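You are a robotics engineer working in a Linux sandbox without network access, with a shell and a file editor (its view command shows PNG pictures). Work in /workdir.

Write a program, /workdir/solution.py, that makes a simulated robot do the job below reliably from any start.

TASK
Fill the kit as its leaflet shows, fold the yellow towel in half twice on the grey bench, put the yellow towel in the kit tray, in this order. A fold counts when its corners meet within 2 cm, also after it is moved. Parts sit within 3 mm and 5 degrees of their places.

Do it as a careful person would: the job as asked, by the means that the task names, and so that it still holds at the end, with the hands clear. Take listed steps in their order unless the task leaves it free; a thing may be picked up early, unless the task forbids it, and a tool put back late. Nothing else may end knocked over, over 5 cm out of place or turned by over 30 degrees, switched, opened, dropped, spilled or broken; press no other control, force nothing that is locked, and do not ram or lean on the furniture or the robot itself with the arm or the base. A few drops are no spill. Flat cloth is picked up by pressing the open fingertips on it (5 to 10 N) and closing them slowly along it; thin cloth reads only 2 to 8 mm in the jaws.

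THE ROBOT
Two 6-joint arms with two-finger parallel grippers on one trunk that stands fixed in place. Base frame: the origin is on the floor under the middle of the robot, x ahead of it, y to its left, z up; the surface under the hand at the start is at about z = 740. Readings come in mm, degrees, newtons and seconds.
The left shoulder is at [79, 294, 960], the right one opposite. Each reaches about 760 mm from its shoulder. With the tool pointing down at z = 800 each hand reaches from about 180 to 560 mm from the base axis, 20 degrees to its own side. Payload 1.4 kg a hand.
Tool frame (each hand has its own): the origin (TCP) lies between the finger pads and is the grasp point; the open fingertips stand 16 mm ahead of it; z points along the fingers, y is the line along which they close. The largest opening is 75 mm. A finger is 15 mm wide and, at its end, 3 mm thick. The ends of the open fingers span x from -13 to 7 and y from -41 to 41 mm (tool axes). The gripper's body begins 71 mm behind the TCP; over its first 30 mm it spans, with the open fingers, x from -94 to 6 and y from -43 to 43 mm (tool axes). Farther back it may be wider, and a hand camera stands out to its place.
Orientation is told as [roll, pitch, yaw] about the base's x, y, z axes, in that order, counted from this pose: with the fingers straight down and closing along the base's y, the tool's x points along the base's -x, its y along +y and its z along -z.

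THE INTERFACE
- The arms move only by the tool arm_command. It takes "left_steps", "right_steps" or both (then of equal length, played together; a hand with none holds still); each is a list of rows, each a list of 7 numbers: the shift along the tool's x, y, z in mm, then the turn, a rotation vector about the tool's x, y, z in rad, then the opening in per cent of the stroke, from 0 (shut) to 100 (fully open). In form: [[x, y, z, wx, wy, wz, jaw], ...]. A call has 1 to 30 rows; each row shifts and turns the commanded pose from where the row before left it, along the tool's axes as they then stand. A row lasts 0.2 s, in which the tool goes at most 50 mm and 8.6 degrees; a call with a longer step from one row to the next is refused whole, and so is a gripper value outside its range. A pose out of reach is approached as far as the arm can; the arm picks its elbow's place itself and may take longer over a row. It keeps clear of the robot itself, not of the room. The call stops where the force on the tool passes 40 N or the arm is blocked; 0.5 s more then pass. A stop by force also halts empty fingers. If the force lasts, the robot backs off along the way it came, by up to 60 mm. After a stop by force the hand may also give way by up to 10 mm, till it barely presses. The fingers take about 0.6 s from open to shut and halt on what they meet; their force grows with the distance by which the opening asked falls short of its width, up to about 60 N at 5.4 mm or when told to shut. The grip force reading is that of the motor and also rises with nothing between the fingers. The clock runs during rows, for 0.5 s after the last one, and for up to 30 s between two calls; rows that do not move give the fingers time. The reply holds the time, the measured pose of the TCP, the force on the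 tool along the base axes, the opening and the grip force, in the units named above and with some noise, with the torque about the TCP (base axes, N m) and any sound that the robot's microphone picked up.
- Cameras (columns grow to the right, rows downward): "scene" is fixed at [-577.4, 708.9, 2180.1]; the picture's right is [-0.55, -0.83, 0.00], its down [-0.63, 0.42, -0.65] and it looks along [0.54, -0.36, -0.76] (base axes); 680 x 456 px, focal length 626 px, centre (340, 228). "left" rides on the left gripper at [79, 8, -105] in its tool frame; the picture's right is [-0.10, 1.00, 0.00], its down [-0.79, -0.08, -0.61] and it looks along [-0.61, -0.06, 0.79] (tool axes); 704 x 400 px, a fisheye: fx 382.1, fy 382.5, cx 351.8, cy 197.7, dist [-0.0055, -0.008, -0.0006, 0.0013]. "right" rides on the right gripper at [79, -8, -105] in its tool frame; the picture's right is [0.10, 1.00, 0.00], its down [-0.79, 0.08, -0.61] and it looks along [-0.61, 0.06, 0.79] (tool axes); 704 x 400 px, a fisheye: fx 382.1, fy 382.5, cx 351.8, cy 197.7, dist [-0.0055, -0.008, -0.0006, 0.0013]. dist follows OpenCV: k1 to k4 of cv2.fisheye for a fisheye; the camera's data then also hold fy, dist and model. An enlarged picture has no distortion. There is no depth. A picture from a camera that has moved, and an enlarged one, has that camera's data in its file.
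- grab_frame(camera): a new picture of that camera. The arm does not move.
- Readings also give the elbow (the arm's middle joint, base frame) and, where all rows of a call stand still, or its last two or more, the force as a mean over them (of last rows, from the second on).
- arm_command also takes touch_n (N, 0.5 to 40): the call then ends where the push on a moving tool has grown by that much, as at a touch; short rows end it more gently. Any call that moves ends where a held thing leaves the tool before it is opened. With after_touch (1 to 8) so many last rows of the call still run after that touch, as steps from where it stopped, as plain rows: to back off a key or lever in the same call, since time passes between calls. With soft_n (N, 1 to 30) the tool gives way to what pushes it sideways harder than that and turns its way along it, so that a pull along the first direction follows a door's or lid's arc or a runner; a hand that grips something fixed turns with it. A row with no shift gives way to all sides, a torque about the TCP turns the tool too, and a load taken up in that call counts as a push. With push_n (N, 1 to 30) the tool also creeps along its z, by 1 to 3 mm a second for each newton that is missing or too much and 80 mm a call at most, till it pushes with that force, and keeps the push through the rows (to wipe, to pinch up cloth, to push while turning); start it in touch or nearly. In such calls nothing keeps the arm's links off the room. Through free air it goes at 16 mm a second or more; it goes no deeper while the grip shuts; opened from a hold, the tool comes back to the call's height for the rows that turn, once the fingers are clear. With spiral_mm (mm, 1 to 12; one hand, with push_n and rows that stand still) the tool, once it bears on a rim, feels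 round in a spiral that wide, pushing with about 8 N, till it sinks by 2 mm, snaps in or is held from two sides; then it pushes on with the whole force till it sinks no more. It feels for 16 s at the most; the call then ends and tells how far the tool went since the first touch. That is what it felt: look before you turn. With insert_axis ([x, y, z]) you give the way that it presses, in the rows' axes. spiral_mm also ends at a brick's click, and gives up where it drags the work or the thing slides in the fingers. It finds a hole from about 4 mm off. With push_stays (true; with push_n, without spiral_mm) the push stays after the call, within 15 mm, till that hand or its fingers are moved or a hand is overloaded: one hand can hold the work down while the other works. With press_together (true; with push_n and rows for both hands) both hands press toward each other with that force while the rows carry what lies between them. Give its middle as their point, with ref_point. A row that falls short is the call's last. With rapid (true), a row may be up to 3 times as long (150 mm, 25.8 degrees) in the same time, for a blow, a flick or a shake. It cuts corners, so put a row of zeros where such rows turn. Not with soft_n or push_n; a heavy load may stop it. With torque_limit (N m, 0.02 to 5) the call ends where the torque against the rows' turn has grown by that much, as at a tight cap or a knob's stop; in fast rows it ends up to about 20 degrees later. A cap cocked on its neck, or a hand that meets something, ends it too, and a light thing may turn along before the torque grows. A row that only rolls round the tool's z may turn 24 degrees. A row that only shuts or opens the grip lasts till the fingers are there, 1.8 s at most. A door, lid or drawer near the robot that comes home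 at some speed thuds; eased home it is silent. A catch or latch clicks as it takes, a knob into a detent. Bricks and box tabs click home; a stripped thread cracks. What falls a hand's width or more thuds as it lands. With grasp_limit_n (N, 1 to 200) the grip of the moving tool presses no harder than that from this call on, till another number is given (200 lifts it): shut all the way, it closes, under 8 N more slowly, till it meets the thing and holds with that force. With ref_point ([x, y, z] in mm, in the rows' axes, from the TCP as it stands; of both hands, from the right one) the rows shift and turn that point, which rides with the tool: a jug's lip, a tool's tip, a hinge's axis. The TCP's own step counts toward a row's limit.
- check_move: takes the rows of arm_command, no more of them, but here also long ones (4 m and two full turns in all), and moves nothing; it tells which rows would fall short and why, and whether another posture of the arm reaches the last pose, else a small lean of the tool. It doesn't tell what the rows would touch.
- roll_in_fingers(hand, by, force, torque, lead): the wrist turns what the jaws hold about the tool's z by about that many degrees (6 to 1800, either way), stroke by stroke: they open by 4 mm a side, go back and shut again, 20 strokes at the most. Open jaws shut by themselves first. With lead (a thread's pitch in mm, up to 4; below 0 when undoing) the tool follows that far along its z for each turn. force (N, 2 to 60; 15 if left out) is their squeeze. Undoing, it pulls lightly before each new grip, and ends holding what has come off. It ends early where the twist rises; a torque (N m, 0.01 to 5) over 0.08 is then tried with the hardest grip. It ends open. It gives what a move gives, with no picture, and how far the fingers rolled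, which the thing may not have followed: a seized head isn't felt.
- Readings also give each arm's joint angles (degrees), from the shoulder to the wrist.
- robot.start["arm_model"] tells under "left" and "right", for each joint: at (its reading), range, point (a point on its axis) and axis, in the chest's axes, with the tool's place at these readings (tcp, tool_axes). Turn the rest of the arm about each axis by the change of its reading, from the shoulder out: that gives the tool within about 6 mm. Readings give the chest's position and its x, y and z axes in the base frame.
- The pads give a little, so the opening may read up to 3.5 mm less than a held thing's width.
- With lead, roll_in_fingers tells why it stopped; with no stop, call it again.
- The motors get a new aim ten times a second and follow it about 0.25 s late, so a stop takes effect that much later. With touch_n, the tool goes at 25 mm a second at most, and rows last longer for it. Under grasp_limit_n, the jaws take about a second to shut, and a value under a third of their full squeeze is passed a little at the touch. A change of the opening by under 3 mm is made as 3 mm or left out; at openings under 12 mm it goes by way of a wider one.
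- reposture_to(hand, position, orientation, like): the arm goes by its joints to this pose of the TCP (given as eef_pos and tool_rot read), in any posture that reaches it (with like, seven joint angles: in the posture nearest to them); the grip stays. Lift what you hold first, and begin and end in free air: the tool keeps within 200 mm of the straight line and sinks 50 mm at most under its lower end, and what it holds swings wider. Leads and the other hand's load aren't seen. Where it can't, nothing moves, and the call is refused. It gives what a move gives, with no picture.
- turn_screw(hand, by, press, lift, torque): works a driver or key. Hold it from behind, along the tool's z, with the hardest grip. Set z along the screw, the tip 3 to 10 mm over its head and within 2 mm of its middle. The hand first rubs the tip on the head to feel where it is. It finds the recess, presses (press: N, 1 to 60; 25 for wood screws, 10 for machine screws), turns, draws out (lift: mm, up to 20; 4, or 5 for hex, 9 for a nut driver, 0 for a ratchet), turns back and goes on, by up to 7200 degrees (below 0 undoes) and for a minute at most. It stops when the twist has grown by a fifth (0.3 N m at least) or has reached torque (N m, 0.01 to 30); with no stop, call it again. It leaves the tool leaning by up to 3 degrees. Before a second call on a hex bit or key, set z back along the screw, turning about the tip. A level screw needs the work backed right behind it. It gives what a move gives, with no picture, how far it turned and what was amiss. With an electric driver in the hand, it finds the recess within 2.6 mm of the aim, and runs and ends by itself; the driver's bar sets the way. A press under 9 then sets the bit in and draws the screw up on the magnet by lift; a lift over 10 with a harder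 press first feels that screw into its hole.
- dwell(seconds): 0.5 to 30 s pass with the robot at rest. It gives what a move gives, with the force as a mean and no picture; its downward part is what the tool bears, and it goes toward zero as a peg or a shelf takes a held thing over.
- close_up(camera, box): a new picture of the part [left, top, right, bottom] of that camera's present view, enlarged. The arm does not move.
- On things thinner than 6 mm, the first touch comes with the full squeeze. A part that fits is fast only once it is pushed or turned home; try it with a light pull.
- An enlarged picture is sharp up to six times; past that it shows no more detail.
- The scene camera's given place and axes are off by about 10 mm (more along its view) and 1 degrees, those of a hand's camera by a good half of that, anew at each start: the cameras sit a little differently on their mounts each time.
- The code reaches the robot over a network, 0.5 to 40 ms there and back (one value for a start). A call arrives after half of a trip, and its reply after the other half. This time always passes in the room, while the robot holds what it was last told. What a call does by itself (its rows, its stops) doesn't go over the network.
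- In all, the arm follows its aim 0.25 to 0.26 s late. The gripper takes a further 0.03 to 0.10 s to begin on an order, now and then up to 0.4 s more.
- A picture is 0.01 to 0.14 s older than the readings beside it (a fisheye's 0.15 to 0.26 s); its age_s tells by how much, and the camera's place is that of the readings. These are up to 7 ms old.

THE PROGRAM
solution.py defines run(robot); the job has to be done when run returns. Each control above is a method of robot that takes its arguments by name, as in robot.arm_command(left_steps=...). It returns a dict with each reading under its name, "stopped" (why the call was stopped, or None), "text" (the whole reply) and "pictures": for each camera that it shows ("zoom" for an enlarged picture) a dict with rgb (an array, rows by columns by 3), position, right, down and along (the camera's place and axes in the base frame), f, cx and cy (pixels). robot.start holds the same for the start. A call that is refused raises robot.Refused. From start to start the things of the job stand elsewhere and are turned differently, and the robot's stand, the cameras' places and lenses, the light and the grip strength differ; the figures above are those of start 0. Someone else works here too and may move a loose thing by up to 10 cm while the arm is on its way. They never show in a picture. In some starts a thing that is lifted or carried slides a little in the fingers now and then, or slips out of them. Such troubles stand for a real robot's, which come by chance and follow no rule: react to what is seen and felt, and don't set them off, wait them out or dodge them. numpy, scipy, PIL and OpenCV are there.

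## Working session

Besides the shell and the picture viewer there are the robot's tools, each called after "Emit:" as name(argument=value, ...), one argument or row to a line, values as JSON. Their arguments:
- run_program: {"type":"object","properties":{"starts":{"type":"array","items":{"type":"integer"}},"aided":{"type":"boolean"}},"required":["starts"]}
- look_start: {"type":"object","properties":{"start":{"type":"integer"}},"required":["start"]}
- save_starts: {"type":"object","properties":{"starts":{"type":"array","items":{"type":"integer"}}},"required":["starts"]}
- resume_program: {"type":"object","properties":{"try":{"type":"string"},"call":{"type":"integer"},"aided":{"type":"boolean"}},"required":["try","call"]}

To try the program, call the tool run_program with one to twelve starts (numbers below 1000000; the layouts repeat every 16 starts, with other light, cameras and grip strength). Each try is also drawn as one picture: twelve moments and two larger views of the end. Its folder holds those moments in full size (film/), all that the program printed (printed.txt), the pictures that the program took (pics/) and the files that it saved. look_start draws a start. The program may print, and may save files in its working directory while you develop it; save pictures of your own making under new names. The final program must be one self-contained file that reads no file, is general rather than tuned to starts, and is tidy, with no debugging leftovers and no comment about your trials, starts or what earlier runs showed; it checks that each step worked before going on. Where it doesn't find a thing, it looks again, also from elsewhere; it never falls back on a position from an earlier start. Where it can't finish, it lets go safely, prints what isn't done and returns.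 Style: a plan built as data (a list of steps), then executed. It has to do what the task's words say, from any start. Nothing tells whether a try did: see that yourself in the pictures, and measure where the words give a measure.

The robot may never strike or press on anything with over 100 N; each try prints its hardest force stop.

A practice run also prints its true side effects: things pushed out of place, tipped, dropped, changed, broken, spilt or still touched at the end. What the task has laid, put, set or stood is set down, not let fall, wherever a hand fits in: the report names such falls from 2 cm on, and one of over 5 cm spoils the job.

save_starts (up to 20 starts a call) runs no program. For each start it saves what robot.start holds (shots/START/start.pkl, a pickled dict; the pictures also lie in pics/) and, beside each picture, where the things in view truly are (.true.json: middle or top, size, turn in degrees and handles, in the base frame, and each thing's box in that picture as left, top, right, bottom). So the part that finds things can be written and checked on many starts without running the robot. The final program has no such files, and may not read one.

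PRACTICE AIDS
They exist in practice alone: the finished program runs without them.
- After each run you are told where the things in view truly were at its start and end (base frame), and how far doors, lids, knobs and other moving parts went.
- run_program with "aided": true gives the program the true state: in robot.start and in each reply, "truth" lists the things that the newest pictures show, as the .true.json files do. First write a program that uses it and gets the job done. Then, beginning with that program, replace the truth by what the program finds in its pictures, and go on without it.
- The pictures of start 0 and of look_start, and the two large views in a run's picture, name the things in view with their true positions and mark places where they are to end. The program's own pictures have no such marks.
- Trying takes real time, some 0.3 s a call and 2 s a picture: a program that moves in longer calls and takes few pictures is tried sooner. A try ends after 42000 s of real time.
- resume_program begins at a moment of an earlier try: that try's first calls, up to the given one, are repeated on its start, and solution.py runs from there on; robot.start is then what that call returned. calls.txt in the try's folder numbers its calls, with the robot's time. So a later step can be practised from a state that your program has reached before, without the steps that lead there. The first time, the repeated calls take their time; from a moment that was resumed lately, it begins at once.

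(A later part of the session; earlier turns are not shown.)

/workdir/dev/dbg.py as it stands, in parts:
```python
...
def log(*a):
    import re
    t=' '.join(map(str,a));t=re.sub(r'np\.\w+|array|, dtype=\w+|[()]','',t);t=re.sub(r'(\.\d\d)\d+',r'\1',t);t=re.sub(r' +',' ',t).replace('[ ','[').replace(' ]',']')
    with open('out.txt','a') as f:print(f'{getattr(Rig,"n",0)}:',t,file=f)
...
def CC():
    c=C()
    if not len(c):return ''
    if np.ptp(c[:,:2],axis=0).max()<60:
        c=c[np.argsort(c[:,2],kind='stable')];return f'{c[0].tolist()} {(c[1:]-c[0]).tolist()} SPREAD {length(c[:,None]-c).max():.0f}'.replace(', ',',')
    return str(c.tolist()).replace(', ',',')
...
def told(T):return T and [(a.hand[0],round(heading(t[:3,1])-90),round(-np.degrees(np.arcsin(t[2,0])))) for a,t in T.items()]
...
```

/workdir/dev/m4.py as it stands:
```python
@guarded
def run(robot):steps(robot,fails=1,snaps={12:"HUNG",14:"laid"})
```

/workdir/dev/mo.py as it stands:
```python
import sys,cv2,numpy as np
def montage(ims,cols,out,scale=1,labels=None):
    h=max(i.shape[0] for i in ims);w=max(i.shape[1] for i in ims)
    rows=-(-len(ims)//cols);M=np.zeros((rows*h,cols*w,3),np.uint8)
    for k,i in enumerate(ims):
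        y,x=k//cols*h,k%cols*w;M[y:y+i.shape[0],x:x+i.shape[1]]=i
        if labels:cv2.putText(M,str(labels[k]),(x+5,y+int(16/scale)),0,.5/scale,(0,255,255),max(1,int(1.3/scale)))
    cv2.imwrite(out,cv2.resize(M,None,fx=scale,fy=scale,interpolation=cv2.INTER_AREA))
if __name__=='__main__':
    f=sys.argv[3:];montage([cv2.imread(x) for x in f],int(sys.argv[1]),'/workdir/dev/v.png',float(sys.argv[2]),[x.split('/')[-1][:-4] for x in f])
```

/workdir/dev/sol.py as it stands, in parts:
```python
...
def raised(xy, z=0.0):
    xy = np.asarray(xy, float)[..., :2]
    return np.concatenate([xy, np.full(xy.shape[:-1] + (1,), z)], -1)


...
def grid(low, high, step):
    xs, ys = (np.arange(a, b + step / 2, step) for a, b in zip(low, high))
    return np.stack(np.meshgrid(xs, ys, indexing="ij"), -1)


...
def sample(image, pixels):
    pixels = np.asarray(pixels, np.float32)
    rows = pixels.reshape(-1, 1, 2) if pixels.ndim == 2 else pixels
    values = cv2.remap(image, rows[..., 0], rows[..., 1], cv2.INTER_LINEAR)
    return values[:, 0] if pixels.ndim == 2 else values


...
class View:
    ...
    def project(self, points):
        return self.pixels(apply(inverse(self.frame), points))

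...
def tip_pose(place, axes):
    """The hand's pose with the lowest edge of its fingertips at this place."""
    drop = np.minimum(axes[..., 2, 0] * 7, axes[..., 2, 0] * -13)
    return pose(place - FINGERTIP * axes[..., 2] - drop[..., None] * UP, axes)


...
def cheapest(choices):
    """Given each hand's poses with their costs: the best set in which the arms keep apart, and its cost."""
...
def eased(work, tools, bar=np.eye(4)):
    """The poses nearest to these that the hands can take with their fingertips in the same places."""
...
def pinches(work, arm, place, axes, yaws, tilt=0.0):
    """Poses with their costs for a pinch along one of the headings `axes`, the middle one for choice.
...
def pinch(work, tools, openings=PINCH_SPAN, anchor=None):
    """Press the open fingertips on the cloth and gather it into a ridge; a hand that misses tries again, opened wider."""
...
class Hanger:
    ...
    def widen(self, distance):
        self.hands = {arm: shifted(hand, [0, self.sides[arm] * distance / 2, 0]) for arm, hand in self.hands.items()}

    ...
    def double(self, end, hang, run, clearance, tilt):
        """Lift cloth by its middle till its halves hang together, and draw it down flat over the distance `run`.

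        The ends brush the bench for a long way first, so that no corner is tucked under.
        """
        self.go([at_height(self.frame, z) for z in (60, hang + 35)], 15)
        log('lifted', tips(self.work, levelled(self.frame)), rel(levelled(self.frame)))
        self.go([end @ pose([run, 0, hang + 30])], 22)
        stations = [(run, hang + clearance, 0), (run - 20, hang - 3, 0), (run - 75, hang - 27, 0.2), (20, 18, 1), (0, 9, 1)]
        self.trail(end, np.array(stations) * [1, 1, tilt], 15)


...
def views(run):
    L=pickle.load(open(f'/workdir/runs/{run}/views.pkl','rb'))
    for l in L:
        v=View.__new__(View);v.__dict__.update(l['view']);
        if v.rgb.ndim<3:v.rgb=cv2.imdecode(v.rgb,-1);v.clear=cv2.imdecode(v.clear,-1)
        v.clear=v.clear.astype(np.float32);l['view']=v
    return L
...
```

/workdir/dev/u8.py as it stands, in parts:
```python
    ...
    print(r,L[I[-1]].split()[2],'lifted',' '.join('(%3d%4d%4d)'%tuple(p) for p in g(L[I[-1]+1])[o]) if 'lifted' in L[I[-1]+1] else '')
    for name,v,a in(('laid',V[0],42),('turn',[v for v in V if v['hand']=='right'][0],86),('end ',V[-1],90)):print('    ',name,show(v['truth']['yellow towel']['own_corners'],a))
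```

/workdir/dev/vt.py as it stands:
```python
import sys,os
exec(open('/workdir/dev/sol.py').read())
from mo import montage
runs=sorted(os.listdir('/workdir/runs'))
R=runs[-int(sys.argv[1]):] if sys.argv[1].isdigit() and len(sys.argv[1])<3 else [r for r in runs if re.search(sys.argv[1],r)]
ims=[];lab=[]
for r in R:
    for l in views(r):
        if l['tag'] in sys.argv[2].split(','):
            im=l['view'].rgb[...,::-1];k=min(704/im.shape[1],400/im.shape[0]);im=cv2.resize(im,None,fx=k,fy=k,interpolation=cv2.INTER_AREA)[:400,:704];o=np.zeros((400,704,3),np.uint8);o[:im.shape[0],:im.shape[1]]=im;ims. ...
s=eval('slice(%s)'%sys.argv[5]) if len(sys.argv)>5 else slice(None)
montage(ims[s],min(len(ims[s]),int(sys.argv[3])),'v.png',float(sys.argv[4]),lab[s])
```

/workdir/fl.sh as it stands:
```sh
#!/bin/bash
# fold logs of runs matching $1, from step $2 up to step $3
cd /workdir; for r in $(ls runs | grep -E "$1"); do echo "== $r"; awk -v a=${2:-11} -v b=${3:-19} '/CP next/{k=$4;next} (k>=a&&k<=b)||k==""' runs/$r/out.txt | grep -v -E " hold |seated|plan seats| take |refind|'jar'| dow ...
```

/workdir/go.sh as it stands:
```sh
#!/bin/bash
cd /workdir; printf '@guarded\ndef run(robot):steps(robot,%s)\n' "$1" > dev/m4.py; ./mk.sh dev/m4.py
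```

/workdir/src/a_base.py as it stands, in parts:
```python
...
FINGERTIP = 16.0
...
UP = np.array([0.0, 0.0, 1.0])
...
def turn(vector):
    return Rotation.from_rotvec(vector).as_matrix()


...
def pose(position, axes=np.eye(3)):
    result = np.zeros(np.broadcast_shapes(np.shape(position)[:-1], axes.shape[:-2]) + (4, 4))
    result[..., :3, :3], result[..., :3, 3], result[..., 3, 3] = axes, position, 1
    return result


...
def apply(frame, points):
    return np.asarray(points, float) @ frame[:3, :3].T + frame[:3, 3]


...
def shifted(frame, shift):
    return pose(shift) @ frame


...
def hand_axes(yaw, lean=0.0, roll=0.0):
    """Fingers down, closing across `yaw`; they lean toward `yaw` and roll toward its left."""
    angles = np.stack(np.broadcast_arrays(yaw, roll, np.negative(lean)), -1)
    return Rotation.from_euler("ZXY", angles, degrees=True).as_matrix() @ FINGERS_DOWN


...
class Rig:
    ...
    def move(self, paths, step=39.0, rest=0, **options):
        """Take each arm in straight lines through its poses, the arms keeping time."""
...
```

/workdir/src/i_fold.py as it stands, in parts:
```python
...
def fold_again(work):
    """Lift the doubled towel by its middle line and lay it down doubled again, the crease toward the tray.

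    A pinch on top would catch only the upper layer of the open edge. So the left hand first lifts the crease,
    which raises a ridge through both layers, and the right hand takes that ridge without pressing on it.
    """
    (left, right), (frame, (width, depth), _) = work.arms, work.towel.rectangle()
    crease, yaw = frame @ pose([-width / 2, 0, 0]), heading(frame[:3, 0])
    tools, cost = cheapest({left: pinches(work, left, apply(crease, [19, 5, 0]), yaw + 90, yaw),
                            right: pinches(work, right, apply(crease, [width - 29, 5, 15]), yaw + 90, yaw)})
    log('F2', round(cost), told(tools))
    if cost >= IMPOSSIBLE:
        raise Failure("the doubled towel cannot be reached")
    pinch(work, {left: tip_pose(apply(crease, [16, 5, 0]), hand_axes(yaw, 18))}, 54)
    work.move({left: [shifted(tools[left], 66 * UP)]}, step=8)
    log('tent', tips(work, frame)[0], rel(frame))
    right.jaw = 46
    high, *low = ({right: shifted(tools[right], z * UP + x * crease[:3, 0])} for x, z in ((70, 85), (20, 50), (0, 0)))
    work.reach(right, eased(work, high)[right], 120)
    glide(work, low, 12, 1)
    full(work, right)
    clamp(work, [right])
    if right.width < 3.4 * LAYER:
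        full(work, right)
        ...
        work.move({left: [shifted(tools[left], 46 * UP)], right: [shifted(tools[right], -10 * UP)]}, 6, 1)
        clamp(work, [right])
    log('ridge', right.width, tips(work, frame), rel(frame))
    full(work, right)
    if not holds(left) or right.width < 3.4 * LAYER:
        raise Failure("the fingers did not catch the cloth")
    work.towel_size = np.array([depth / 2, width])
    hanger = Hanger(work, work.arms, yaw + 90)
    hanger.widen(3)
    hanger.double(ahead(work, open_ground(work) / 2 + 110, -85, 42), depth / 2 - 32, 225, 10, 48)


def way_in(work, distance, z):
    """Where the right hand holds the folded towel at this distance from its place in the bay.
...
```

```bash
cd /workdir && for d in src_bite src_face src_hem; do echo "=== $d"; cat $d/*.py | awk '/^def (fold_again|fold|bite|take_hem|seize|grip_faces|nip)\(/{p=1} /^def /&&!/^def (fold_again|fold|bite|take_hem|seize|grip_faces|nip)\(/{p=0} /^class /{p=0} p' | grep -v -E '^\s*(log|say|full|mark)\(|^$' | cut -c1-170; done; grep -h '^def ' src_hem/[h-i]*.py src_face/[h-i]*.py | sort -u | cut -c5-40 | tr '\n' ';'
```

```text
=== src_bite
def fold(work, end, *bite):
    """Hang the towel up by its near edge, trail its free end onto the y axis of `end`, and lay the held end on it."""
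    size = work.towel.rectangle()[1]
    hanger, flaps = take_near_edge(work, *bite)
    depth, half = np.mean(list(flaps.values())), size[1] / 2
    hang = size[0] - depth
    hanger.go([blend(hanger.frame, end @ pose([-70, 0, hang + 28]), share) for share in (0.33, 0.67, 1)], rest=5)
    stations = (-62, hang + 11), (60, hang - 27), (100, hang - 52), (160, hang - 132), (depth + 64, 98)
    hanger.go([end @ pose([x, 0, z]) for x, z in stations], 20, 2)
    top = apply(hanger.frame, list(itertools.product((-22, 40), np.linspace(-half - 18, half + 18, 9), (-30, 28))))
    end = lying_end(work, end, size[1], top)
    hanger.put_down(end, flaps)
    work.expect_towel(end, [-30, -half - 30], [200, half + 30])
def fold_again(work):
    """Fold the doubled towel's near end onto its far end."""
    end = pose([work.right.shoulder[0] + 435, folding_place(work)[1] + 20, 0], yawed(180 + SLANT))
    fold(work, end, 2, 52, (-90, 90), 180)
=== src_face
def fold_again(work):
    """Hold the doubled towel's left end down and draw its right end over onto it."""
    (left, right), (frame, (width, depth), _) = work.arms, work.towel.rectangle()
    work.park(left)
    hem = find_end(work, right, frame @ pose([0, -depth / 2, 0], yawed(90)), width)
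    take_edge(work, hem @ pose([0, width / 2, 0]), -90, [16, -40, 0], [18, -54, 55], [40, -97, 24], 2)
    draw = max(apply(inverse(ahead(work, 0, -140)), hem[:3, 3])[1], 10) * -hem[:3, 0]
    work.move({right: [at_height(shifted(right.tool, share * draw), 56) for share in (0.3, 1)]}, step=10)
    end = find_end(work, left, shifted(hem @ pose([depth, 0, 0], yawed(180)), draw), width)
    pin = apply(end, [10, -34, 0])
    hold_down(work, left, pin)
    taken = right.tool @ pose(FINGERTIP * UP)
    turned = end @ pose([34 - OVERLAP, 15, 0], hand_axes(90, 8, 12))
    arc = [at_height(blend(taken, turned, share), z) @ pose(-FINGERTIP * UP)
           for share, z in ((0.03, 50), (0.15, 85), (0.35, 105), (0.55, 105), (0.75, 72), (0.9, 30), (1, 14))]
    work.move({right: [eased(work, {right: tool})[right] for tool in arc]}, 15, 2)
    work.settle({right: right.aim})
    if not has_cloth(right):
        raise Failure("the towel slipped from the fingers")
    work.expect_towel(end, [-30, -width / 2 - 30], [200, width / 2 + 30])
    work.towel_size = np.array([width, depth / 2])
    work.move({left: [left.tool, shifted(left.tool, 8 * UP), shifted(left.tool, 60 * UP - 100 * end[:3, 0])]}, step=12)
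    work_jaws(work, [right], [12, 24, 36, 48, 48], frame[:3, 3])
    rise(work, work.arms)
=== src_hem
def fold_again(work):
    """Turn the doubled towel's right end over onto its left end with the left hand, and stroke it flat."""
    (left, right), (frame, (width, depth), _) = work.arms, work.towel.rectangle()
    end, guess = (frame @ pose([0, side * depth / 2, 0], yawed(-90 * side)) for side in (1, -1))
    yaw, line, half = heading(frame[:3, 0]), 15, depth / 2
    tools, cost = cheapest({left: pinches(work, left, apply(guess, [16, -line, 0]), yaw + 90, yaw, 3)})
    if cost >= IMPOSSIBLE:
        raise Failure("the towel's right end cannot be reached")
    hover(work, tools, 60)
    work.tag = ''
    hem = lying_end(work, guess, width, [work.look(left)])
    pinch(work, {left: shifted(tools[left], apply(hem - guess, [0, -line, 0]))}, frame[:3, 3])
    work.expect_towel(end, [-30, -width / 2 - 30], [200, width / 2 + 30])
    work.towel_size = np.array([width, half])
    x, y, _ = apply(inverse(hem) @ left.tool, FINGERTIP * UP)
    arc = []
    for angle in range(160, -1, -20):
        along, up = toward(angle) * [half - x, half - x - 27]
        arc.append(end @ pose([half - along, 6 - y, 10 + up], hand_axes(90, 8 + angle / 15, angle / 4 - 45)))
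    work.move({left: [eased(work, {left: tip @ pose(-FINGERTIP * UP)})[left] for tip in arc]}, 15, 2)
    work.settle({left: left.aim}, 2, 2)
    if not has_cloth(left):
        raise Failure("the towel slipped from the fingers")
    pin = apply(end, [half - 34, line, 0])
    hold_down(work, right, pin)
    work_jaws(work, [left], [12, 18, 18], end[:3, 3] - 500 * UP)
    work.move({left: [shifted(left.tool, x * end[:3, 0] + z * UP) for x, z in ((-45, 18), (-50, 50))]}, step=10)
    for goal in apply(end, [[-25, line, 0], [-20, 20 - width / 2, 0], [-20, width / 2 - 14, 0]]):
        stroke(work, left, pin + 45 * unit(goal - pin), goal)
    rise(work, work.arms)
ahead(work, x, y):;ahead(work, x, y, yaw=0.0):;cheapest(choices):;check_fold(work, layers):;check_tray(work):;crowding(room):;eased(work, tools, bar=np.eye(4)):;edge_grips(work):;fetch_tray(work):;find_end(work, arm, guess, width):;fingertip(work, arm, point):;fold_again(work):;fold_once(work):;folding_place(work, aside=0.0):;hand_room(work, arm, tools, opening=;hang_out(work, tools):;has_cloth(arm):;hem_grips(work):;hold_down(work, arm, point):;hover(work, tools, opening):;lies_flat(work):;make_room(work):;pat(work, corner, sweep=False):;pat_towel(work):;pinch(work, tools, anchor=None):;pinches(work, arm, place, axes, yaws;plan_pinch(work, places, axes, yaws,;plan_pinch(work, places, axes, yaws,;rise(work, arms):;slide_tray(work, goal):;smooth(work, end, width):;spread_towel(work):;stow_towel(work):;stroke(work, arm, start, end):;take_crease(work):;take_edge(work, edge, slew, bitten, ;tip_pose(place, axes):;trail_out(work):;unpinch(work, middle):;work_jaws(work, arms, openings, anch;
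```

```bash
cd /workdir && cp -r src src_c21 && cat mk.sh ed dev/r7.py; cat src/g_towel.py; grep -n 'CP next 14' runs/149_*/out.txt | cut -c1-70
```

```text
#!/bin/bash
cd /workdir; cat src/[a-y]_*.py dev/dbg.py "$@" > solution.py; python3 -m py_compile solution.py; cat src/[a-y]_*.py > dev/sol.py; cat >> dev/sol.py <<'F'

import pickle
np.set_printoptions(precision=1,suppress=True,linewidth=200)
VIEWS=[{}]
def log(*a):print(*a)
def views(run):
    L=pickle.load(open(f'/workdir/runs/{run}/views.pkl','rb'))
    for l in L:
        v=View.__new__(View);v.__dict__.update(l['view']);
        if v.rgb.ndim<3:v.rgb=cv2.imdecode(v.rgb,-1);v.clear=cv2.imdecode(v.clear,-1)
        v.clear=v.clear.astype(np.float32);l['view']=v
    return L
def TT(truth):
    t=truth['kit tray'];return inverse(pose([*t['centre'][:2],740],yawed(t['yaw']+90)))
def _mk(c,d):o=c.__new__(c);o.__dict__.update(d);return o
def _work(d):
    w=_mk(Workplace,d);w.left,w.right=w.arms=[_mk(Arm,{**a,'lens':_mk(View,a['lens'])}) for a in d['arms']];w.orders=[_mk(Part,o) for o in d['orders']]
    w.parts={w.orders[i]:_mk(Part,p) for i,p in d['parts'].items()};w.filled={w.orders[i] for i in d['filled']};w.towel=d['towel'] and _mk(Shape,d['towel']);return w
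def cp(run,n):return _work(pickle.load(open(f'/workdir/runs/{run}/cp{n}.pkl','rb'))['w'])
def say(*a):pass
F
echo "def rel(*a):return ''" >> dev/sol.py
grep '^def told' dev/dbg.py >> dev/sol.py
#!/bin/bash
cd /workdir/dev; (echo "from ed import F"; cat) | python3 -
exec(open('sol.py').read());exec(open('fake.py').read())
import sys
for s in sys.argv[2].split(','):
    run=sys.argv[1]+'_start'+s;n=[int(l.split(':')[0]) for l in open(f'../runs/{run}/out.txt') if 'CP next '+sys.argv[3] in l][-1]
    w=cp(run,n);w.robot=Fake(w);print(run,n);JOB[int(sys.argv[3])].action(w)


# ---------------------------------------------------------------- seeing the towel

TOWEL_SIDES = (315.0, 335.0)
TOWEL_SIDE = np.mean(TOWEL_SIDES)
# An outline's corners are rounded, so its diagonal falls a little short of the cloth's.
TOWEL_DIAGONAL = np.hypot(*TOWEL_SIDES) - 7
LAYER = 1.15
CELL = 2.0


@dataclass
class Corner:
    """A corner of an outline: its tip, where its two sides would meet, their angle and the heading that halves it."""

    tip: np.ndarray
    apex: np.ndarray
    angle: float
    inward: float

    @property
    def bluntness(self):
        return float((self.tip - self.apex) @ toward(self.inward))

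    @property
    def doubt(self):
        """How unlike one of the towel's own corners it is."""
        return abs(self.angle - 88) / (15 if self.angle > 88 else 30) + max(self.bluntness - 6, 0) / 5


class Shape:
    """The towel's outline on the bench: points a cell apart, running anticlockwise, and its share of the open towel's area."""

    def __init__(self, mask, origin, trailing, convex, ignored):
        self.trailing = trailing
        contours = cv2.findContours(np.uint8(mask), cv2.RETR_EXTERNAL, cv2.CHAIN_APPROX_NONE)[0]
        contour = max(contours, key=cv2.contourArea)
        contour = cv2.convexHull(contour, clockwise=True) if convex else contour
        points = origin + CELL * contour[:, 0, ::-1]
        run = np.cumsum(length(points - np.roll(points, 1, 0)))
        points = [np.interp(np.arange(0, run[-1], CELL), run, axis, period=run[-1]) for axis in points.T]
        self.points = ndimage.gaussian_filter1d(points, 1.2, mode="wrap").T
        self.free = ~ndimage.maximum_filter(ignored, 7)[tuple(np.int32((self.points - origin) / CELL).T)]
        self.share = cv2.contourArea(contour) * (CELL / TOWEL_SIDE) ** 2

    def depth(self, points):
        """How far inside the outline each point lies."""
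        return np.array([cv2.pointPolygonTest(np.float32(self.points), point, True) for point in points.tolist()])

    def chords(self, inset):
        """Pairs of places along the trailing rim, those first that span the longest straight piece of it.

        Cloth that has hung and been trailed ends in its own hems on that side, never in a crease.
        """
        places = grid(self.points.min(0), self.points.max(0), 3).reshape(-1, 2)
        places, chords = places[self.depth(places) > inset], []
        for outward, slack in itertools.product(self.trailing + np.arange(-76, 77, 4), (8, 20, 40, 70) if len(places) else ()):
            rim = places[places @ toward(outward) > (places @ toward(outward)).max() - slack]
            ends = rim[np.argmax(rim @ toward(outward + np.array([-65, 65])).T, 0)]
            span, depths = length(ends[1] - ends[0]), self.depth(np.linspace(*ends, 20)) - inset
            if span > 105:
                chords.append((min(span, 840 - 2 * span) - 2.5 * depths.max() + depths.min(), ends))
        return [ends for _, ends in sorted(chords, key=lambda chord: -chord[0])]

    def corners(self):
        def chord(first, last):
            return unit(np.roll(self.points, -last, 0) - np.roll(self.points, -first, 0))

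        bend = wrapped(heading(chord(0, 14)) - heading(chord(-14, 0)))
        corners = []
        for k in np.flatnonzero((bend > 28) & (bend == ndimage.maximum_filter1d(bend, 31, mode="wrap"))):
            near, before, after = np.roll(self.points, 12 - k, 0)[:25], chord(-28, -12)[k], chord(12, 28)[k]
            angle = 180 - wrapped(heading(after) - heading(before))
            inward = heading(after) + angle / 2
            apex = near[0] + before * np.linalg.lstsq(np.c_[before, after], near[-1] - near[0], rcond=0.1)[0][0]
            corners.append(Corner(near[np.argmin(near @ toward(inward))], apex, angle, inward))
        return corners

    def quadrangle(self):
        """The corners of the outline's rectangle, anticlockwise from the right end of the crease."""
        frame, size, _ = self.rectangle()
        apexes = apply(frame, raised(size / 2 * [[-1, -1], [1, -1], [1, 1], [-1, 1]]))[:, :2]
        return [Corner(self.points[np.argmin(self.points @ toward(inward))], apex, 90, inward)
                for apex, inward in zip(apexes, heading(frame[:3, 0]) + np.arange(45, 360, 90))]

    def is_dog_eared(self, corner):
        """Whether the outline is as broad at this corner as where a tip has been turned in."""
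        end = self.points[(self.points - corner.tip) @ toward(corner.inward) < 6]
        return np.ptp(end @ toward(corner.inward + 90)) > 31

    def rectangle(self):
        """The rectangle along the outline's sides: its frame, its size and how far the outline strays from it."""
        middle, size, yaw = cv2.minAreaRect(np.float32(self.points))

        def strays(values):
            x, y, _ = apply(inverse(pose(raised(values[:2]), yawed(values[2]))), raised(self.points[self.free])).T
            return outside(abs(x) - values[3] / 2, abs(y) - values[4] / 2)

        usual = self.trailing + wrapped(yaw - self.trailing, 90)
        size = size[::-1] if round((yaw - usual) / 90) % 2 else size
        best = least_squares(strays, [*middle, usual, *size], loss="cauchy", f_scale=2.0).x
        return pose(raised(best[:2]), yawed(best[2])), best[3:], abs(strays(best)).max()


def local_mean(values, mask, spread):
    weights = cv2.GaussianBlur(np.float32(mask), (0, 0), spread / CELL)
    return cv2.GaussianBlur(np.float32(values * mask), (0, 0), spread / CELL) / (weights + 1e-9)


def towel_cells(work, view, cells, steepness):
    """Which cells of the bench this picture shows, and which of them the towel covers."""
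    for order, frame in known_frames(work, None).items():
        view.hide(body_points(order.kind, frame, 3), 2)
    for arm in work.arms:
        for hull in gripper_hulls(arm.width) + [arm.outline(0)[-12:-4]]:
            if apply(inverse(view.frame) @ arm.tool, hull)[:, 2].min() > 40:
                view.hide(apply(arm.tool, hull), 6)
        for middle in arm.balls(arm.tool[None])[0, -7:]:
            if apply(inverse(view.frame), middle)[2] > 70:
                view.hide(middle + 55 * np.r_[view.frame[:3, :2].T, -view.frame[:3, :2].T], 6)
    pixels, picture = view.project(cells), balanced(work, view)
    colours = sample(picture, pixels)
    seen = (sample(view.clear, pixels) > 0.99) & (unit(view.eye - cells)[..., 2] > steepness)
    seen &= work.leaflet_room(cells) > 4
    view.hide(tray_box(work.tray), 3)
    on_bench = seen & (sample(view.clear, pixels) > 0.99)
    saturation = length(chroma(colours)) * seen
    dyed = on_bench & (saturation > 0.55 * np.median(np.r_[saturation[on_bench & (saturation > 0.33)], 0.6]))
    dyed = cv2.morphologyEx(np.uint8(dyed), cv2.MORPH_OPEN, np.ones((3, 3))) > 0
    away = ndimage.distance_transform_edt(~dyed) * CELL
    red, green, blue = np.moveaxis(colours, -1, 0)
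    white = np.zeros_like(dyed)
    for channel, brightest in zip((green, blue), picture.max((0, 1))[1:]):
        bench = local_mean(channel, on_bench & (away > 12), 20)
        white |= on_bench & (away < 22) & (channel > np.clip((bench + brightest) / 2, 1.06 * bench, 1.22 * bench))
    # The tray's wood is yellowish too, but pale where it is lit.
    yellowness = np.maximum(green - blue, red - green) * seen
    in_tray = ~on_bench & (yellowness > 0.62 * np.median(np.r_[yellowness[yellowness > 0.5], [0.8] * 500]))
    return seen, dyed | white | in_tray


def see_towel(work, level=2.0, convex=False, beyond=None):
    """Look at the towel from above, first where it is expected, till all its outline is seen.

    With the frame `beyond` the right hand stays where it is, and only the cloth ahead of that frame counts.
    """
    cells = raised(grid(*BENCH + [[4], [-4]], CELL), level)
    ignored = np.zeros(cells.shape[:2], bool) if beyond is None else apply(inverse(beyond), cells)[..., 0] < 0
    unknown = (work.leaflet_room(cells) > 12) & (parts_room(work, cells, None) > 40) & ~ignored
    mask, votes = np.zeros(cells.shape[:2], bool), np.zeros(cells.shape[:2])
    wanted = work.towel_area
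    for _ in range(10):
        wanted = wanted[work.random.permutation(len(wanted))[:80]]
        arm = work.left
        if beyond is None:
            arm = min(work.arms, key=lambda arm: length(wanted.mean(0) + [0, 200, 0] - arm.shoulder))
            work.park(work.other(arm))
        if not work.face(arm, wanted, border=14, within=650, steepness=0.72).any() and mask.any():
            break
        work.tag = 'towel'
        seen, cloth = towel_cells(work, work.look(arm), cells, 0.55)
        votes, unknown = votes + 2 * cloth - seen, unknown & ~seen
        mask = ndimage.binary_fill_holes(ndimage.binary_closing(votes > 0, iterations=2)) & ~ignored
        labels, _ = ndimage.label(ndimage.binary_opening(mask, iterations=2))
        sizes = np.bincount(labels.ravel(), minlength=2)[1:] * CELL ** 2
        mask = (labels == np.argmax(sizes) + 1) & (sizes.max() > 2500)
        away = ndimage.distance_transform_edt(~mask) * CELL * mask.any()
        if (unknown & ~mask & (away < 7)).sum() < 10:
            break
        wanted = cells[unknown & (away < 70)]
    if not mask.any():
        raise Failure("the towel is nowhere to be seen")
    work.towel = Shape(mask, cells[0, 0, :2], work.towel_trailing, convex, ignored | (cells[..., 0] < BENCH[0, 0] + 12))
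    work.towel_area = cells[(away > 10) & (away < 20)]
    VIEWS[-1].update(shape=work.towel.points)
    show(work)
runs/149_start0/out.txt:132:337: CP next 14 check_fold t 765.5 1031
runs/149_start1/out.txt:211:500: CP next 14 check_fold t 1224.7 1737
runs/149_start10/out.txt:154:502: CP next 14 check_fold t 1028.2 1232
runs/149_start11/out.txt:121:328: CP next 14 check_fold t 689.3 941
runs/149_start12/out.txt:116:292: CP next 14 check_fold t 619.4 814
runs/149_start13/out.txt:241:587: CP next 14 check_fold t 1519.1 2263
runs/149_start14/out.txt:119:315: CP next 14 check_fold t 681.5 847
runs/149_start15/out.txt:130:335: CP next 14 check_fold t 707.7 975
runs/149_start3/out.txt:192:560: CP next 14 check_fold t 1265.5 1597
runs/149_start4/out.txt:163:398: CP next 14 check_fold t 971.2 1249
runs/149_start7/out.txt:165:392: CP next 14 check_fold t 885.8 1251
```

```bash
cd /workdir && ./ed <<'EOF'
F('dev/dbg.py').rep("c=c[np.argsort(c[:,2],kind='stable')];return","return")
f=F('i')
f.sub("    tools, cost = cheapest({left: pinches(work, left, apply(crease, [19","    log('tent'","""    tools = {left: tip_pose(apply(crease, [21, 7, 0]), hand_axes(yaw, 34)),
             right: tip_pose(apply(crease, [width - 42, 5, 22]), hand_axes(yaw, -38))}
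    log('F2', told(tools), told(eased(work, tools)))
    pinch(work, {left: tools[left]}, 56)
    work.move({left: [shifted(tools[left], 66 * UP)]}, step=8)
""")
f.rep("""    hanger.widen(3)
""","""    hanger.widen(3)
    grip = apply(hanger.hands[right], FINGERTIP * UP)
    hanger.hands[right] = pose(grip, turn(np.radians([-18, 0, 0]))) @ pose(-grip) @ hanger.hands[right]
    log('hang', told({arm: hanger.frame @ hand for arm, hand in hanger.hands.items()}))
""")
f=F('h')
f.rep("log('lifted', tips","log('lifted', told({arm: arm.tool for arm in self.hands}), tips")
EOF
sed -n '/^def fold_again/,/^def way_in/p' src/i_fold.py | sed -n 6,18p; ./go.sh 'fails=1,last=15,snaps={14:"laid hung"}'
```

```text
    """
    (left, right), (frame, (width, depth), _) = work.arms, work.towel.rectangle()
    crease, yaw = frame @ pose([-width / 2, 0, 0]), heading(frame[:3, 0])
    tools = {left: tip_pose(apply(crease, [21, 7, 0]), hand_axes(yaw, 34)),
             right: tip_pose(apply(crease, [width - 42, 5, 22]), hand_axes(yaw, -38))}
    log('F2', told(tools), told(eased(work, tools)))
    pinch(work, {left: tools[left]}, 56)
    work.move({left: [shifted(tools[left], 66 * UP)]}, step=8)
    log('tent', tips(work, frame)[0], rel(frame))
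    right.jaw = 46
    high, *low = ({right: shifted(tools[right], z * UP + x * crease[:3, 0])} for x, z in ((70, 85), (20, 50), (0, 0)))
    work.reach(right, eased(work, high)[right], 120)
    glide(work, low, 12, 1)
```

Emit:
resume_program(
  try="149_start12",
  call=292,
  aided=true,
)

```text
start 12: the program ran to its end; ended at 680 s after 20 calls; force stops 0; side effects: kit towel is still touched; picture: runs/150_start12/film.png
truly, at the start (base frame, mm): red plum stamp middle [544.0, -384.0, 760.0], turned -145.0 degrees; blue wave stamp middle [236.0, -366.0, 760.0], turned -152.0 degrees; green pine stamp middle [437.0, -390.0, 760.0], turned 10.0 degrees; purple iris stamp middle [486.0, -334.0, 760.0], turned -20.0 degrees; red ink jar middle [313.0, -261.0, 760.0], turned 162.0 degrees; blue ink jar middle [334.0, -370.0, 760.0], turned -70.0 degrees; green ink jar middle [480.0, -277.0, 760.0], turned 2.0 degrees; yellow towel middle [368.0, 324.0, 759.0], its own corners [[394.0, 341.0, 741.0], [380.0, 239.0, 746.0], [397.0, 271.0, 793.0], [275.0, 432.0, 741.0]], 26% lying open; grey bench top [535.0, 80.0, 740.0], turned 90.0 degrees; kit tray top [449.0, -105.0, 745.0], turned 90.0 degrees; kit tray middle [395.0, -105.0, 753.0], turned -90.0 degrees
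truly, at the end (base frame, mm): red plum stamp middle [266.0, -319.0, 765.0], turned -91.0 degrees; blue wave stamp middle [265.0, -371.0, 765.0], turned -91.0 degrees; green pine stamp middle [264.0, -423.0, 765.0], turned -91.0 degrees; purple iris stamp middle [263.0, -477.0, 765.0], turned -91.0 degrees; red ink jar middle [317.0, -334.0, 765.0], turned 146.0 degrees; blue ink jar middle [315.0, -399.0, 765.0], turned -146.0 degrees; green ink jar middle [314.0, -464.0, 765.0], turned -105.0 degrees; yellow towel middle [416.0, -49.0, 746.0], its own corners [[513.0, -61.0, 741.0], [523.0, -49.0, 742.0], [528.0, -56.0, 743.0], [520.0, -63.0, 746.0]], 25% lying open; grey bench top [535.0, 80.0, 740.0], turned 90.0 degrees; kit tray top [455.0, -400.0, 745.0], turned 89.0 degrees; kit tray middle [401.0, -399.0, 753.0], turned -91.0 degrees; kit leaflet middle [728.0, -167.0, 873.0], turned -96.0 degrees
```

```bash
cd /workdir; cat runs/150*/out.txt | cut -c1-200
```

```text
292: F2 ['l', -33, 34, 'r', -33, -38] ['l', -33, 41, 'r', -33, -31]
298: pinch 'l', 15.3
299: wad 3.1
300: tent [-57. 9. 67.] [[42,-136,2],[40,-139,1],[50,155,1],[52,151,3]]
304: pinch 'r', 4.9
304: ridge 4.9 [[-57., 9., 67.], [34., 7., 27.]] [[48,-122,2],[47,-127,1],[55,142,1],[57,138,3]]
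305: hang ['l', -33, 34, 'r', -32, -13]
306: lifted ['l', -33, 34, 'r', -31, -10] [[1., 46., 167.], [1., -48., 169.]] [[12,-87,35],[17,-87,28],[20,-95,27],[28,-96,42]]
308: bar [[1., 47., 141.], [0., -47., 142.]] [[14,-81,7],[19,-80,1],[24,-89,2],[33,-93,15]]
308: hung 3.4/33.2N z141 4.8/10.3N z142 [190,116,7] [[3,3,-6],[13,0,-5],[22,3,8]] SPREAD 24
310: laid 3.6/34.4N z13 4.8/10.5N z15 [118,44,1] [[10,12,1],[15,5,2],[7,-2,5]] SPREAD 16
312: CP next 15 fold_again t 679.8 1011
312: real time 1011
```

```bash
cd /workdir && ./go.sh 'fails=1,last=20,snaps={14:"laid hung"}'
```

```text
(no output)
```

Emit:
resume_program(
  try="149_start12",
  call=292,
  aided=true,
)

```text
start 12: the program ran to its end; ended at 766 s after 56 calls; force stops 0; side effects: none; picture: runs/151_start12/film.png
truly, at the start (base frame, mm): red plum stamp middle [544.0, -384.0, 760.0], turned -145.0 degrees; blue wave stamp middle [236.0, -366.0, 760.0], turned -152.0 degrees; green pine stamp middle [437.0, -390.0, 760.0], turned 10.0 degrees; purple iris stamp middle [486.0, -334.0, 760.0], turned -20.0 degrees; red ink jar middle [313.0, -261.0, 760.0], turned 162.0 degrees; blue ink jar middle [334.0, -370.0, 760.0], turned -70.0 degrees; green ink jar middle [480.0, -277.0, 760.0], turned 2.0 degrees; yellow towel middle [368.0, 324.0, 759.0], its own corners [[394.0, 341.0, 741.0], [380.0, 239.0, 746.0], [397.0, 271.0, 793.0], [275.0, 432.0, 741.0]], 26% lying open; grey bench top [535.0, 80.0, 740.0], turned 90.0 degrees; kit tray top [449.0, -105.0, 745.0], turned 90.0 degrees; kit tray middle [395.0, -105.0, 753.0], turned -90.0 degrees
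truly, at the end (base frame, mm): red plum stamp middle [266.0, -319.0, 765.0], turned -91.0 degrees; blue wave stamp middle [265.0, -371.0, 765.0], turned -91.0 degrees; green pine stamp middle [264.0, -423.0, 765.0], turned -91.0 degrees; purple iris stamp middle [263.0, -477.0, 765.0], turned -91.0 degrees; red ink jar middle [317.0, -334.0, 765.0], turned 146.0 degrees; blue ink jar middle [315.0, -399.0, 765.0], turned -146.0 degrees; green ink jar middle [314.0, -464.0, 765.0], turned -105.0 degrees; yellow towel middle [472.0, -395.0, 749.0], its own corners [[543.0, -323.0, 746.0], [542.0, -313.0, 748.0], [548.0, -312.0, 749.0], [549.0, -323.0, 751.0]], 26% lying open; grey bench top [535.0, 80.0, 740.0], turned 90.0 degrees; kit tray top [455.0, -400.0, 745.0], turned 89.0 degrees; kit leaflet middle [728.0, -167.0, 873.0], turned -96.0 degrees; kit tray middle [401.0, -399.0, 753.0], turned -91.0 degrees
```

```bash
cd /workdir; cat runs/151*/out.txt | cut -c1-200; cd dev; python3 vt.py '^151' snap,close,slant 4 0.62
```

```text
292: F2 ['l', -33, 34, 'r', -33, -38] ['l', -33, 41, 'r', -33, -31]
298: pinch 'l', 4.9
299: tent [-56. 8. 67.] [[45,-138,2],[43,-142,1],[49,157,1],[51,153,3]]
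303: pinch 'r', 4.4
303: ridge 4.4 [[-56., 8., 67.], [36., 5., 27.]] [[49,-123,3],[49,-126,1],[55,139,1],[57,135,3]]
304: hang ['l', -33, 34, 'r', -32, -13]
305: lifted ['l', -33, 34, 'r', -31, -10] [[1., 46., 168.], [-0., -49., 168.]] [[19,-81,29],[25,-83,20],[28,-89,19],[28,-92,36]]
307: bar [[-1., 48., 142.], [1., -47., 141.]] [[-4,-86,5],[10,-83,1],[17,-87,1],[26,-89,7]]
307: hung 4.8/8.0N z142 4.2/10.2N z141 [180,100,5] [[8,11,-4],[16,13,-4],[24,17,2]] SPREAD 29
309: laid 4.9/8.7N z9 4.4/11.9N z16 [116,52,1] [[11,17,0],[15,11,1],[8,-1,4]] SPREAD 20
311: CP next 15 fold_again t 669.3 141
315: alone 0.0/0.0N z202 4.4/10.8N z16 [115,53,1] [[11,16,0],[15,10,1],[8,-2,4]] SPREAD 19
317: turned 0.0/0.0N z202 19.7/0.0N z18 [58,19,1] [[-5,18,0],[2,18,1],[6,5,4]] SPREAD 19
319: CP next 16 turn_stack t 687.8 188
322: shape 0.14 [-14. -33.] 93 [130. 158.] 3 [24, 4, 6, 38] [58,19,1] [[-5,18,0],[2,18,1],[6,5,4]] SPREAD 19
326: CP next 17 check_stack t 704.0 230
329: pinch 'r', 4.9
332: out 0.0/0.0N z203 19.7/0.0N z88 [147,-219,6] [[0,11,2],[6,11,3],[7,1,6]] SPREAD 13
333: CP next 18 stow_towel t 729.0 305
335: shape 0.25 [74. -287.] 90 [166. 160.] 6 [6, 6, 9, 6] [147,-219,6] [[0,11,2],[6,11,3],[7,1,6]] SPREAD 13
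341: CP next 19 pat_towel t 746.4 327
343: shape 0.25 [73. -292.] 90 [171. 158.] 5 [5, 4, 8, 4] [148,-218,6] [[-1,10,2],[5,11,3],[6,0,5]] SPREAD 13
348: CP next 20 check_tray t 765.6 342
348: real time 342
```

View /workdir/dev/v.png

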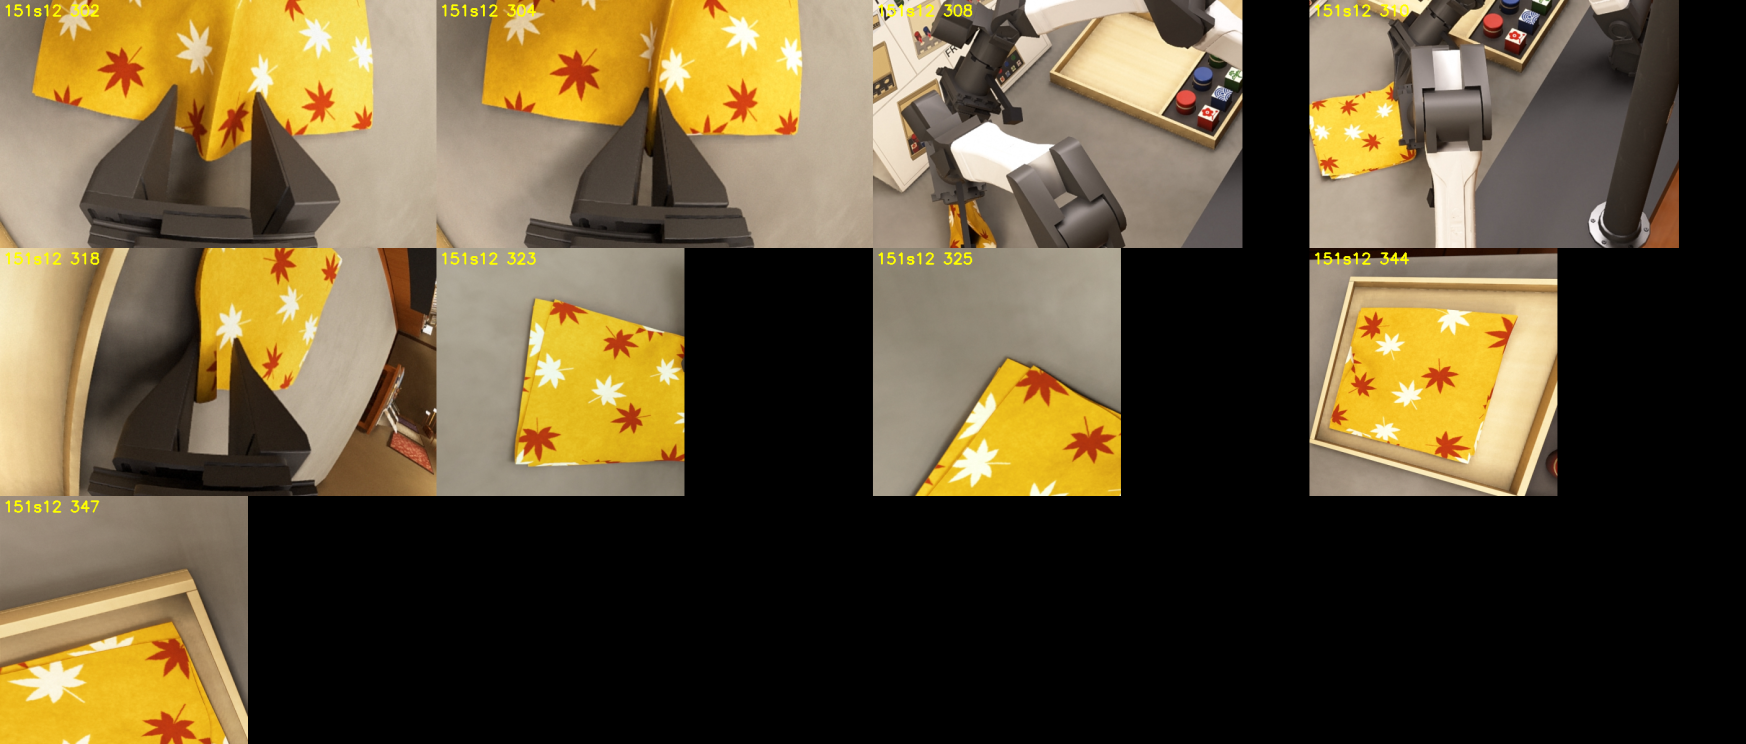

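```bash
cd /workdir && ./fl.sh '^149_start6$' 10 11 'free|stroked|open|release| bar |hung' 150 | head -44; cd dev; python3 vt.py '^149_start(0|4|11|15|14)$' close 5 0.5 ; python3 - <<'EOF'
exec(open('/workdir/dev/sol.py').read())
from mo import montage
ims=[];lab=[]
for r,ns in(('149_start6',(285,315,345,450,570,650)),('149_start4',(292,378)),('149_start11',(300,)),('149_start15',(310,)),('149_start1',(255,325))):
    V=[v for v in views(r) if v['tag'] in('towel','close')]
    for n in ns:
        l=[v for v in V if v['n']<=n][-1];v=l['view'];c=apply(l['T0'],l['truth']['yellow towel']['own_corners']);m=c[:,:2].mean(0)
        g=raised(grid(m-215,m+215,1),2)[::-1,::-1];im=sample(v.rgb,v.project(g))[...,::-1].copy()
        for k,p in enumerate(c):q=(int(215-(p[1]-m[1])),int(215-(p[0]-m[0])));cv2.circle(im,q,3,(255,0,0),-1);cv2.putText(im,'%d z%d'%(k,p[2]),q,0,.45,(255,0,0))
        ims.append(im);lab.append(f'{r[9:]} {l["n"]}')
montage(ims,4,'v.png',.95,lab)
EOF
```

```text
== 149_start6
175: shape 0.25 [-44 352] -27 [213 139] 31 [[-2,359,1],[-37,255,12],[-14,266,52],[-104,466,1]]
175: trail ['l',23,0] [-103 461.5] -67
182: pinch 'l',14.5
183: wad 9.2
186: laid 2.6/32.2N z55 29.7/0.1N z204 [[32,422,1],[-124,300,1],[-76,454,1],[32,595,20]]
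194: shape 0.46 [-31 466] -75 [260 263] 98 [[37,416,1],[-125,301,1],[-78,449,1],[46,621,1]]
195: pair [-98 351 67 399] 172 106 ['r',-9,36,'l',-129,0]
202: pinch 'r',2.6 'l',15.0
203: wad 3.7
205: taut 190.40 178.00
207: laid 3.7/31.3N z55 2.6/17.1N z56 [[74,331,47],[75,136,26],[-176,133,1],[-110,418,1]]
219: shape 0.66 [-29 276] 171 [264 267] 14 [20,14,4,14] [[83,331,11],[66,126,1],[-181,162,1],[-79,429,1]]
220: pair [-106 387 -136 198] 191 -9 ['l',46,-15,'r',-64,0]
228: pinch 'l',9.2 'r',2.6
229: wad 3.1
231: taut 210.93 187.82
233: laid 3.1/32.8N z60 2.4/12.0N z55 [[114,380,2],[163,148,1],[-91,142,38],[-106,378,45]]
243: shape 0.67 [-1 250] -3 [265 271] 13 [9,5,9,7] [[105,349,2],[123,109,1],[-123,111,3],[-112,405,1]]
244: pair [89 150 98 339] 189 177 ['r',52,18,'l',-58,12]
253: pinch 'r',2.6 'l',2.4
255: taut 214.73 191.54
257: laid 2.4/12.4N z53 2.6/12.0N z55 [[88,373,32],[73,143,30],[-186,99,1],[-201,410,1]]
269: shape 0.75 [-52 257] -179 [252 310] 25 [22,-4,-8,30] [[37,412,4],[64,126,1],[-188,97,1],[-201,410,1]]
270: pair [-153 375 -153 135] 240 0 ['l',55,0,'r',-55,0]
277: pinch 'l',2.6 'r',2.6
279: taut 267.03 242.79
281: laid 2.4/10.7N z55 2.4/12.1N z56 [[121,420,2],[157,112,1],[-101,114,43],[-110,387,19]]
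293: shape 0.87 [-17 256] -5 [298 313] 15 [7,9,17,10] [[116,400,1],[120,89,1],[-181,116,1],[-148,423,1]]
294: slacks [44 39.3] [0 0]
294: smooth ['r',-228,0,'l',-48,12] 50
307: shape 0.93 [-7 275] -5 [321 309] 9 [-2,10,6,10] [[146,418,2],[135,107,1],[-186,128,1],[-156,434,1]]
307: slacks [11.6 27.1] [0 0]
307: smooth ['r',42,18,'l',42,0] 33
320: shape 0.98 [-3 268] -5 [331 315] 10 [2,4,14,3] [[147,412,2],[149,99,1],[-184,122,1],[-158,437,1]]
320: slacks [11.4 2.9] [0 0]
320: smooth ['r',-230,0,'l',-50,18] 17
333: shape 0.96 [10 283] -5 [326 313] 21 [-1,7,9,6] [[165,423,2],[158,110,1],[-174,138,1],[-140,448,1]]
333: slacks [9.3 13.9] [0 0]
333: smooth ['r',41,24,'l',41,0] 20
346: shape 0.99 [8 284] -6 [334 316] 13 [2,5,16,0] [[159,422,3],[158,110,1],[-176,141,1],[-145,457,1]]
346: slacks [12.1 -2] [0 0]
346: FAIL smooth the towel the towel does not lie flat
351: shape 0.99 [8 284] -6 [334 315] 15 [2,5,18,0] [[159,422,3],[158,110,1],[-176,141,1],[-145,457,1]]
```

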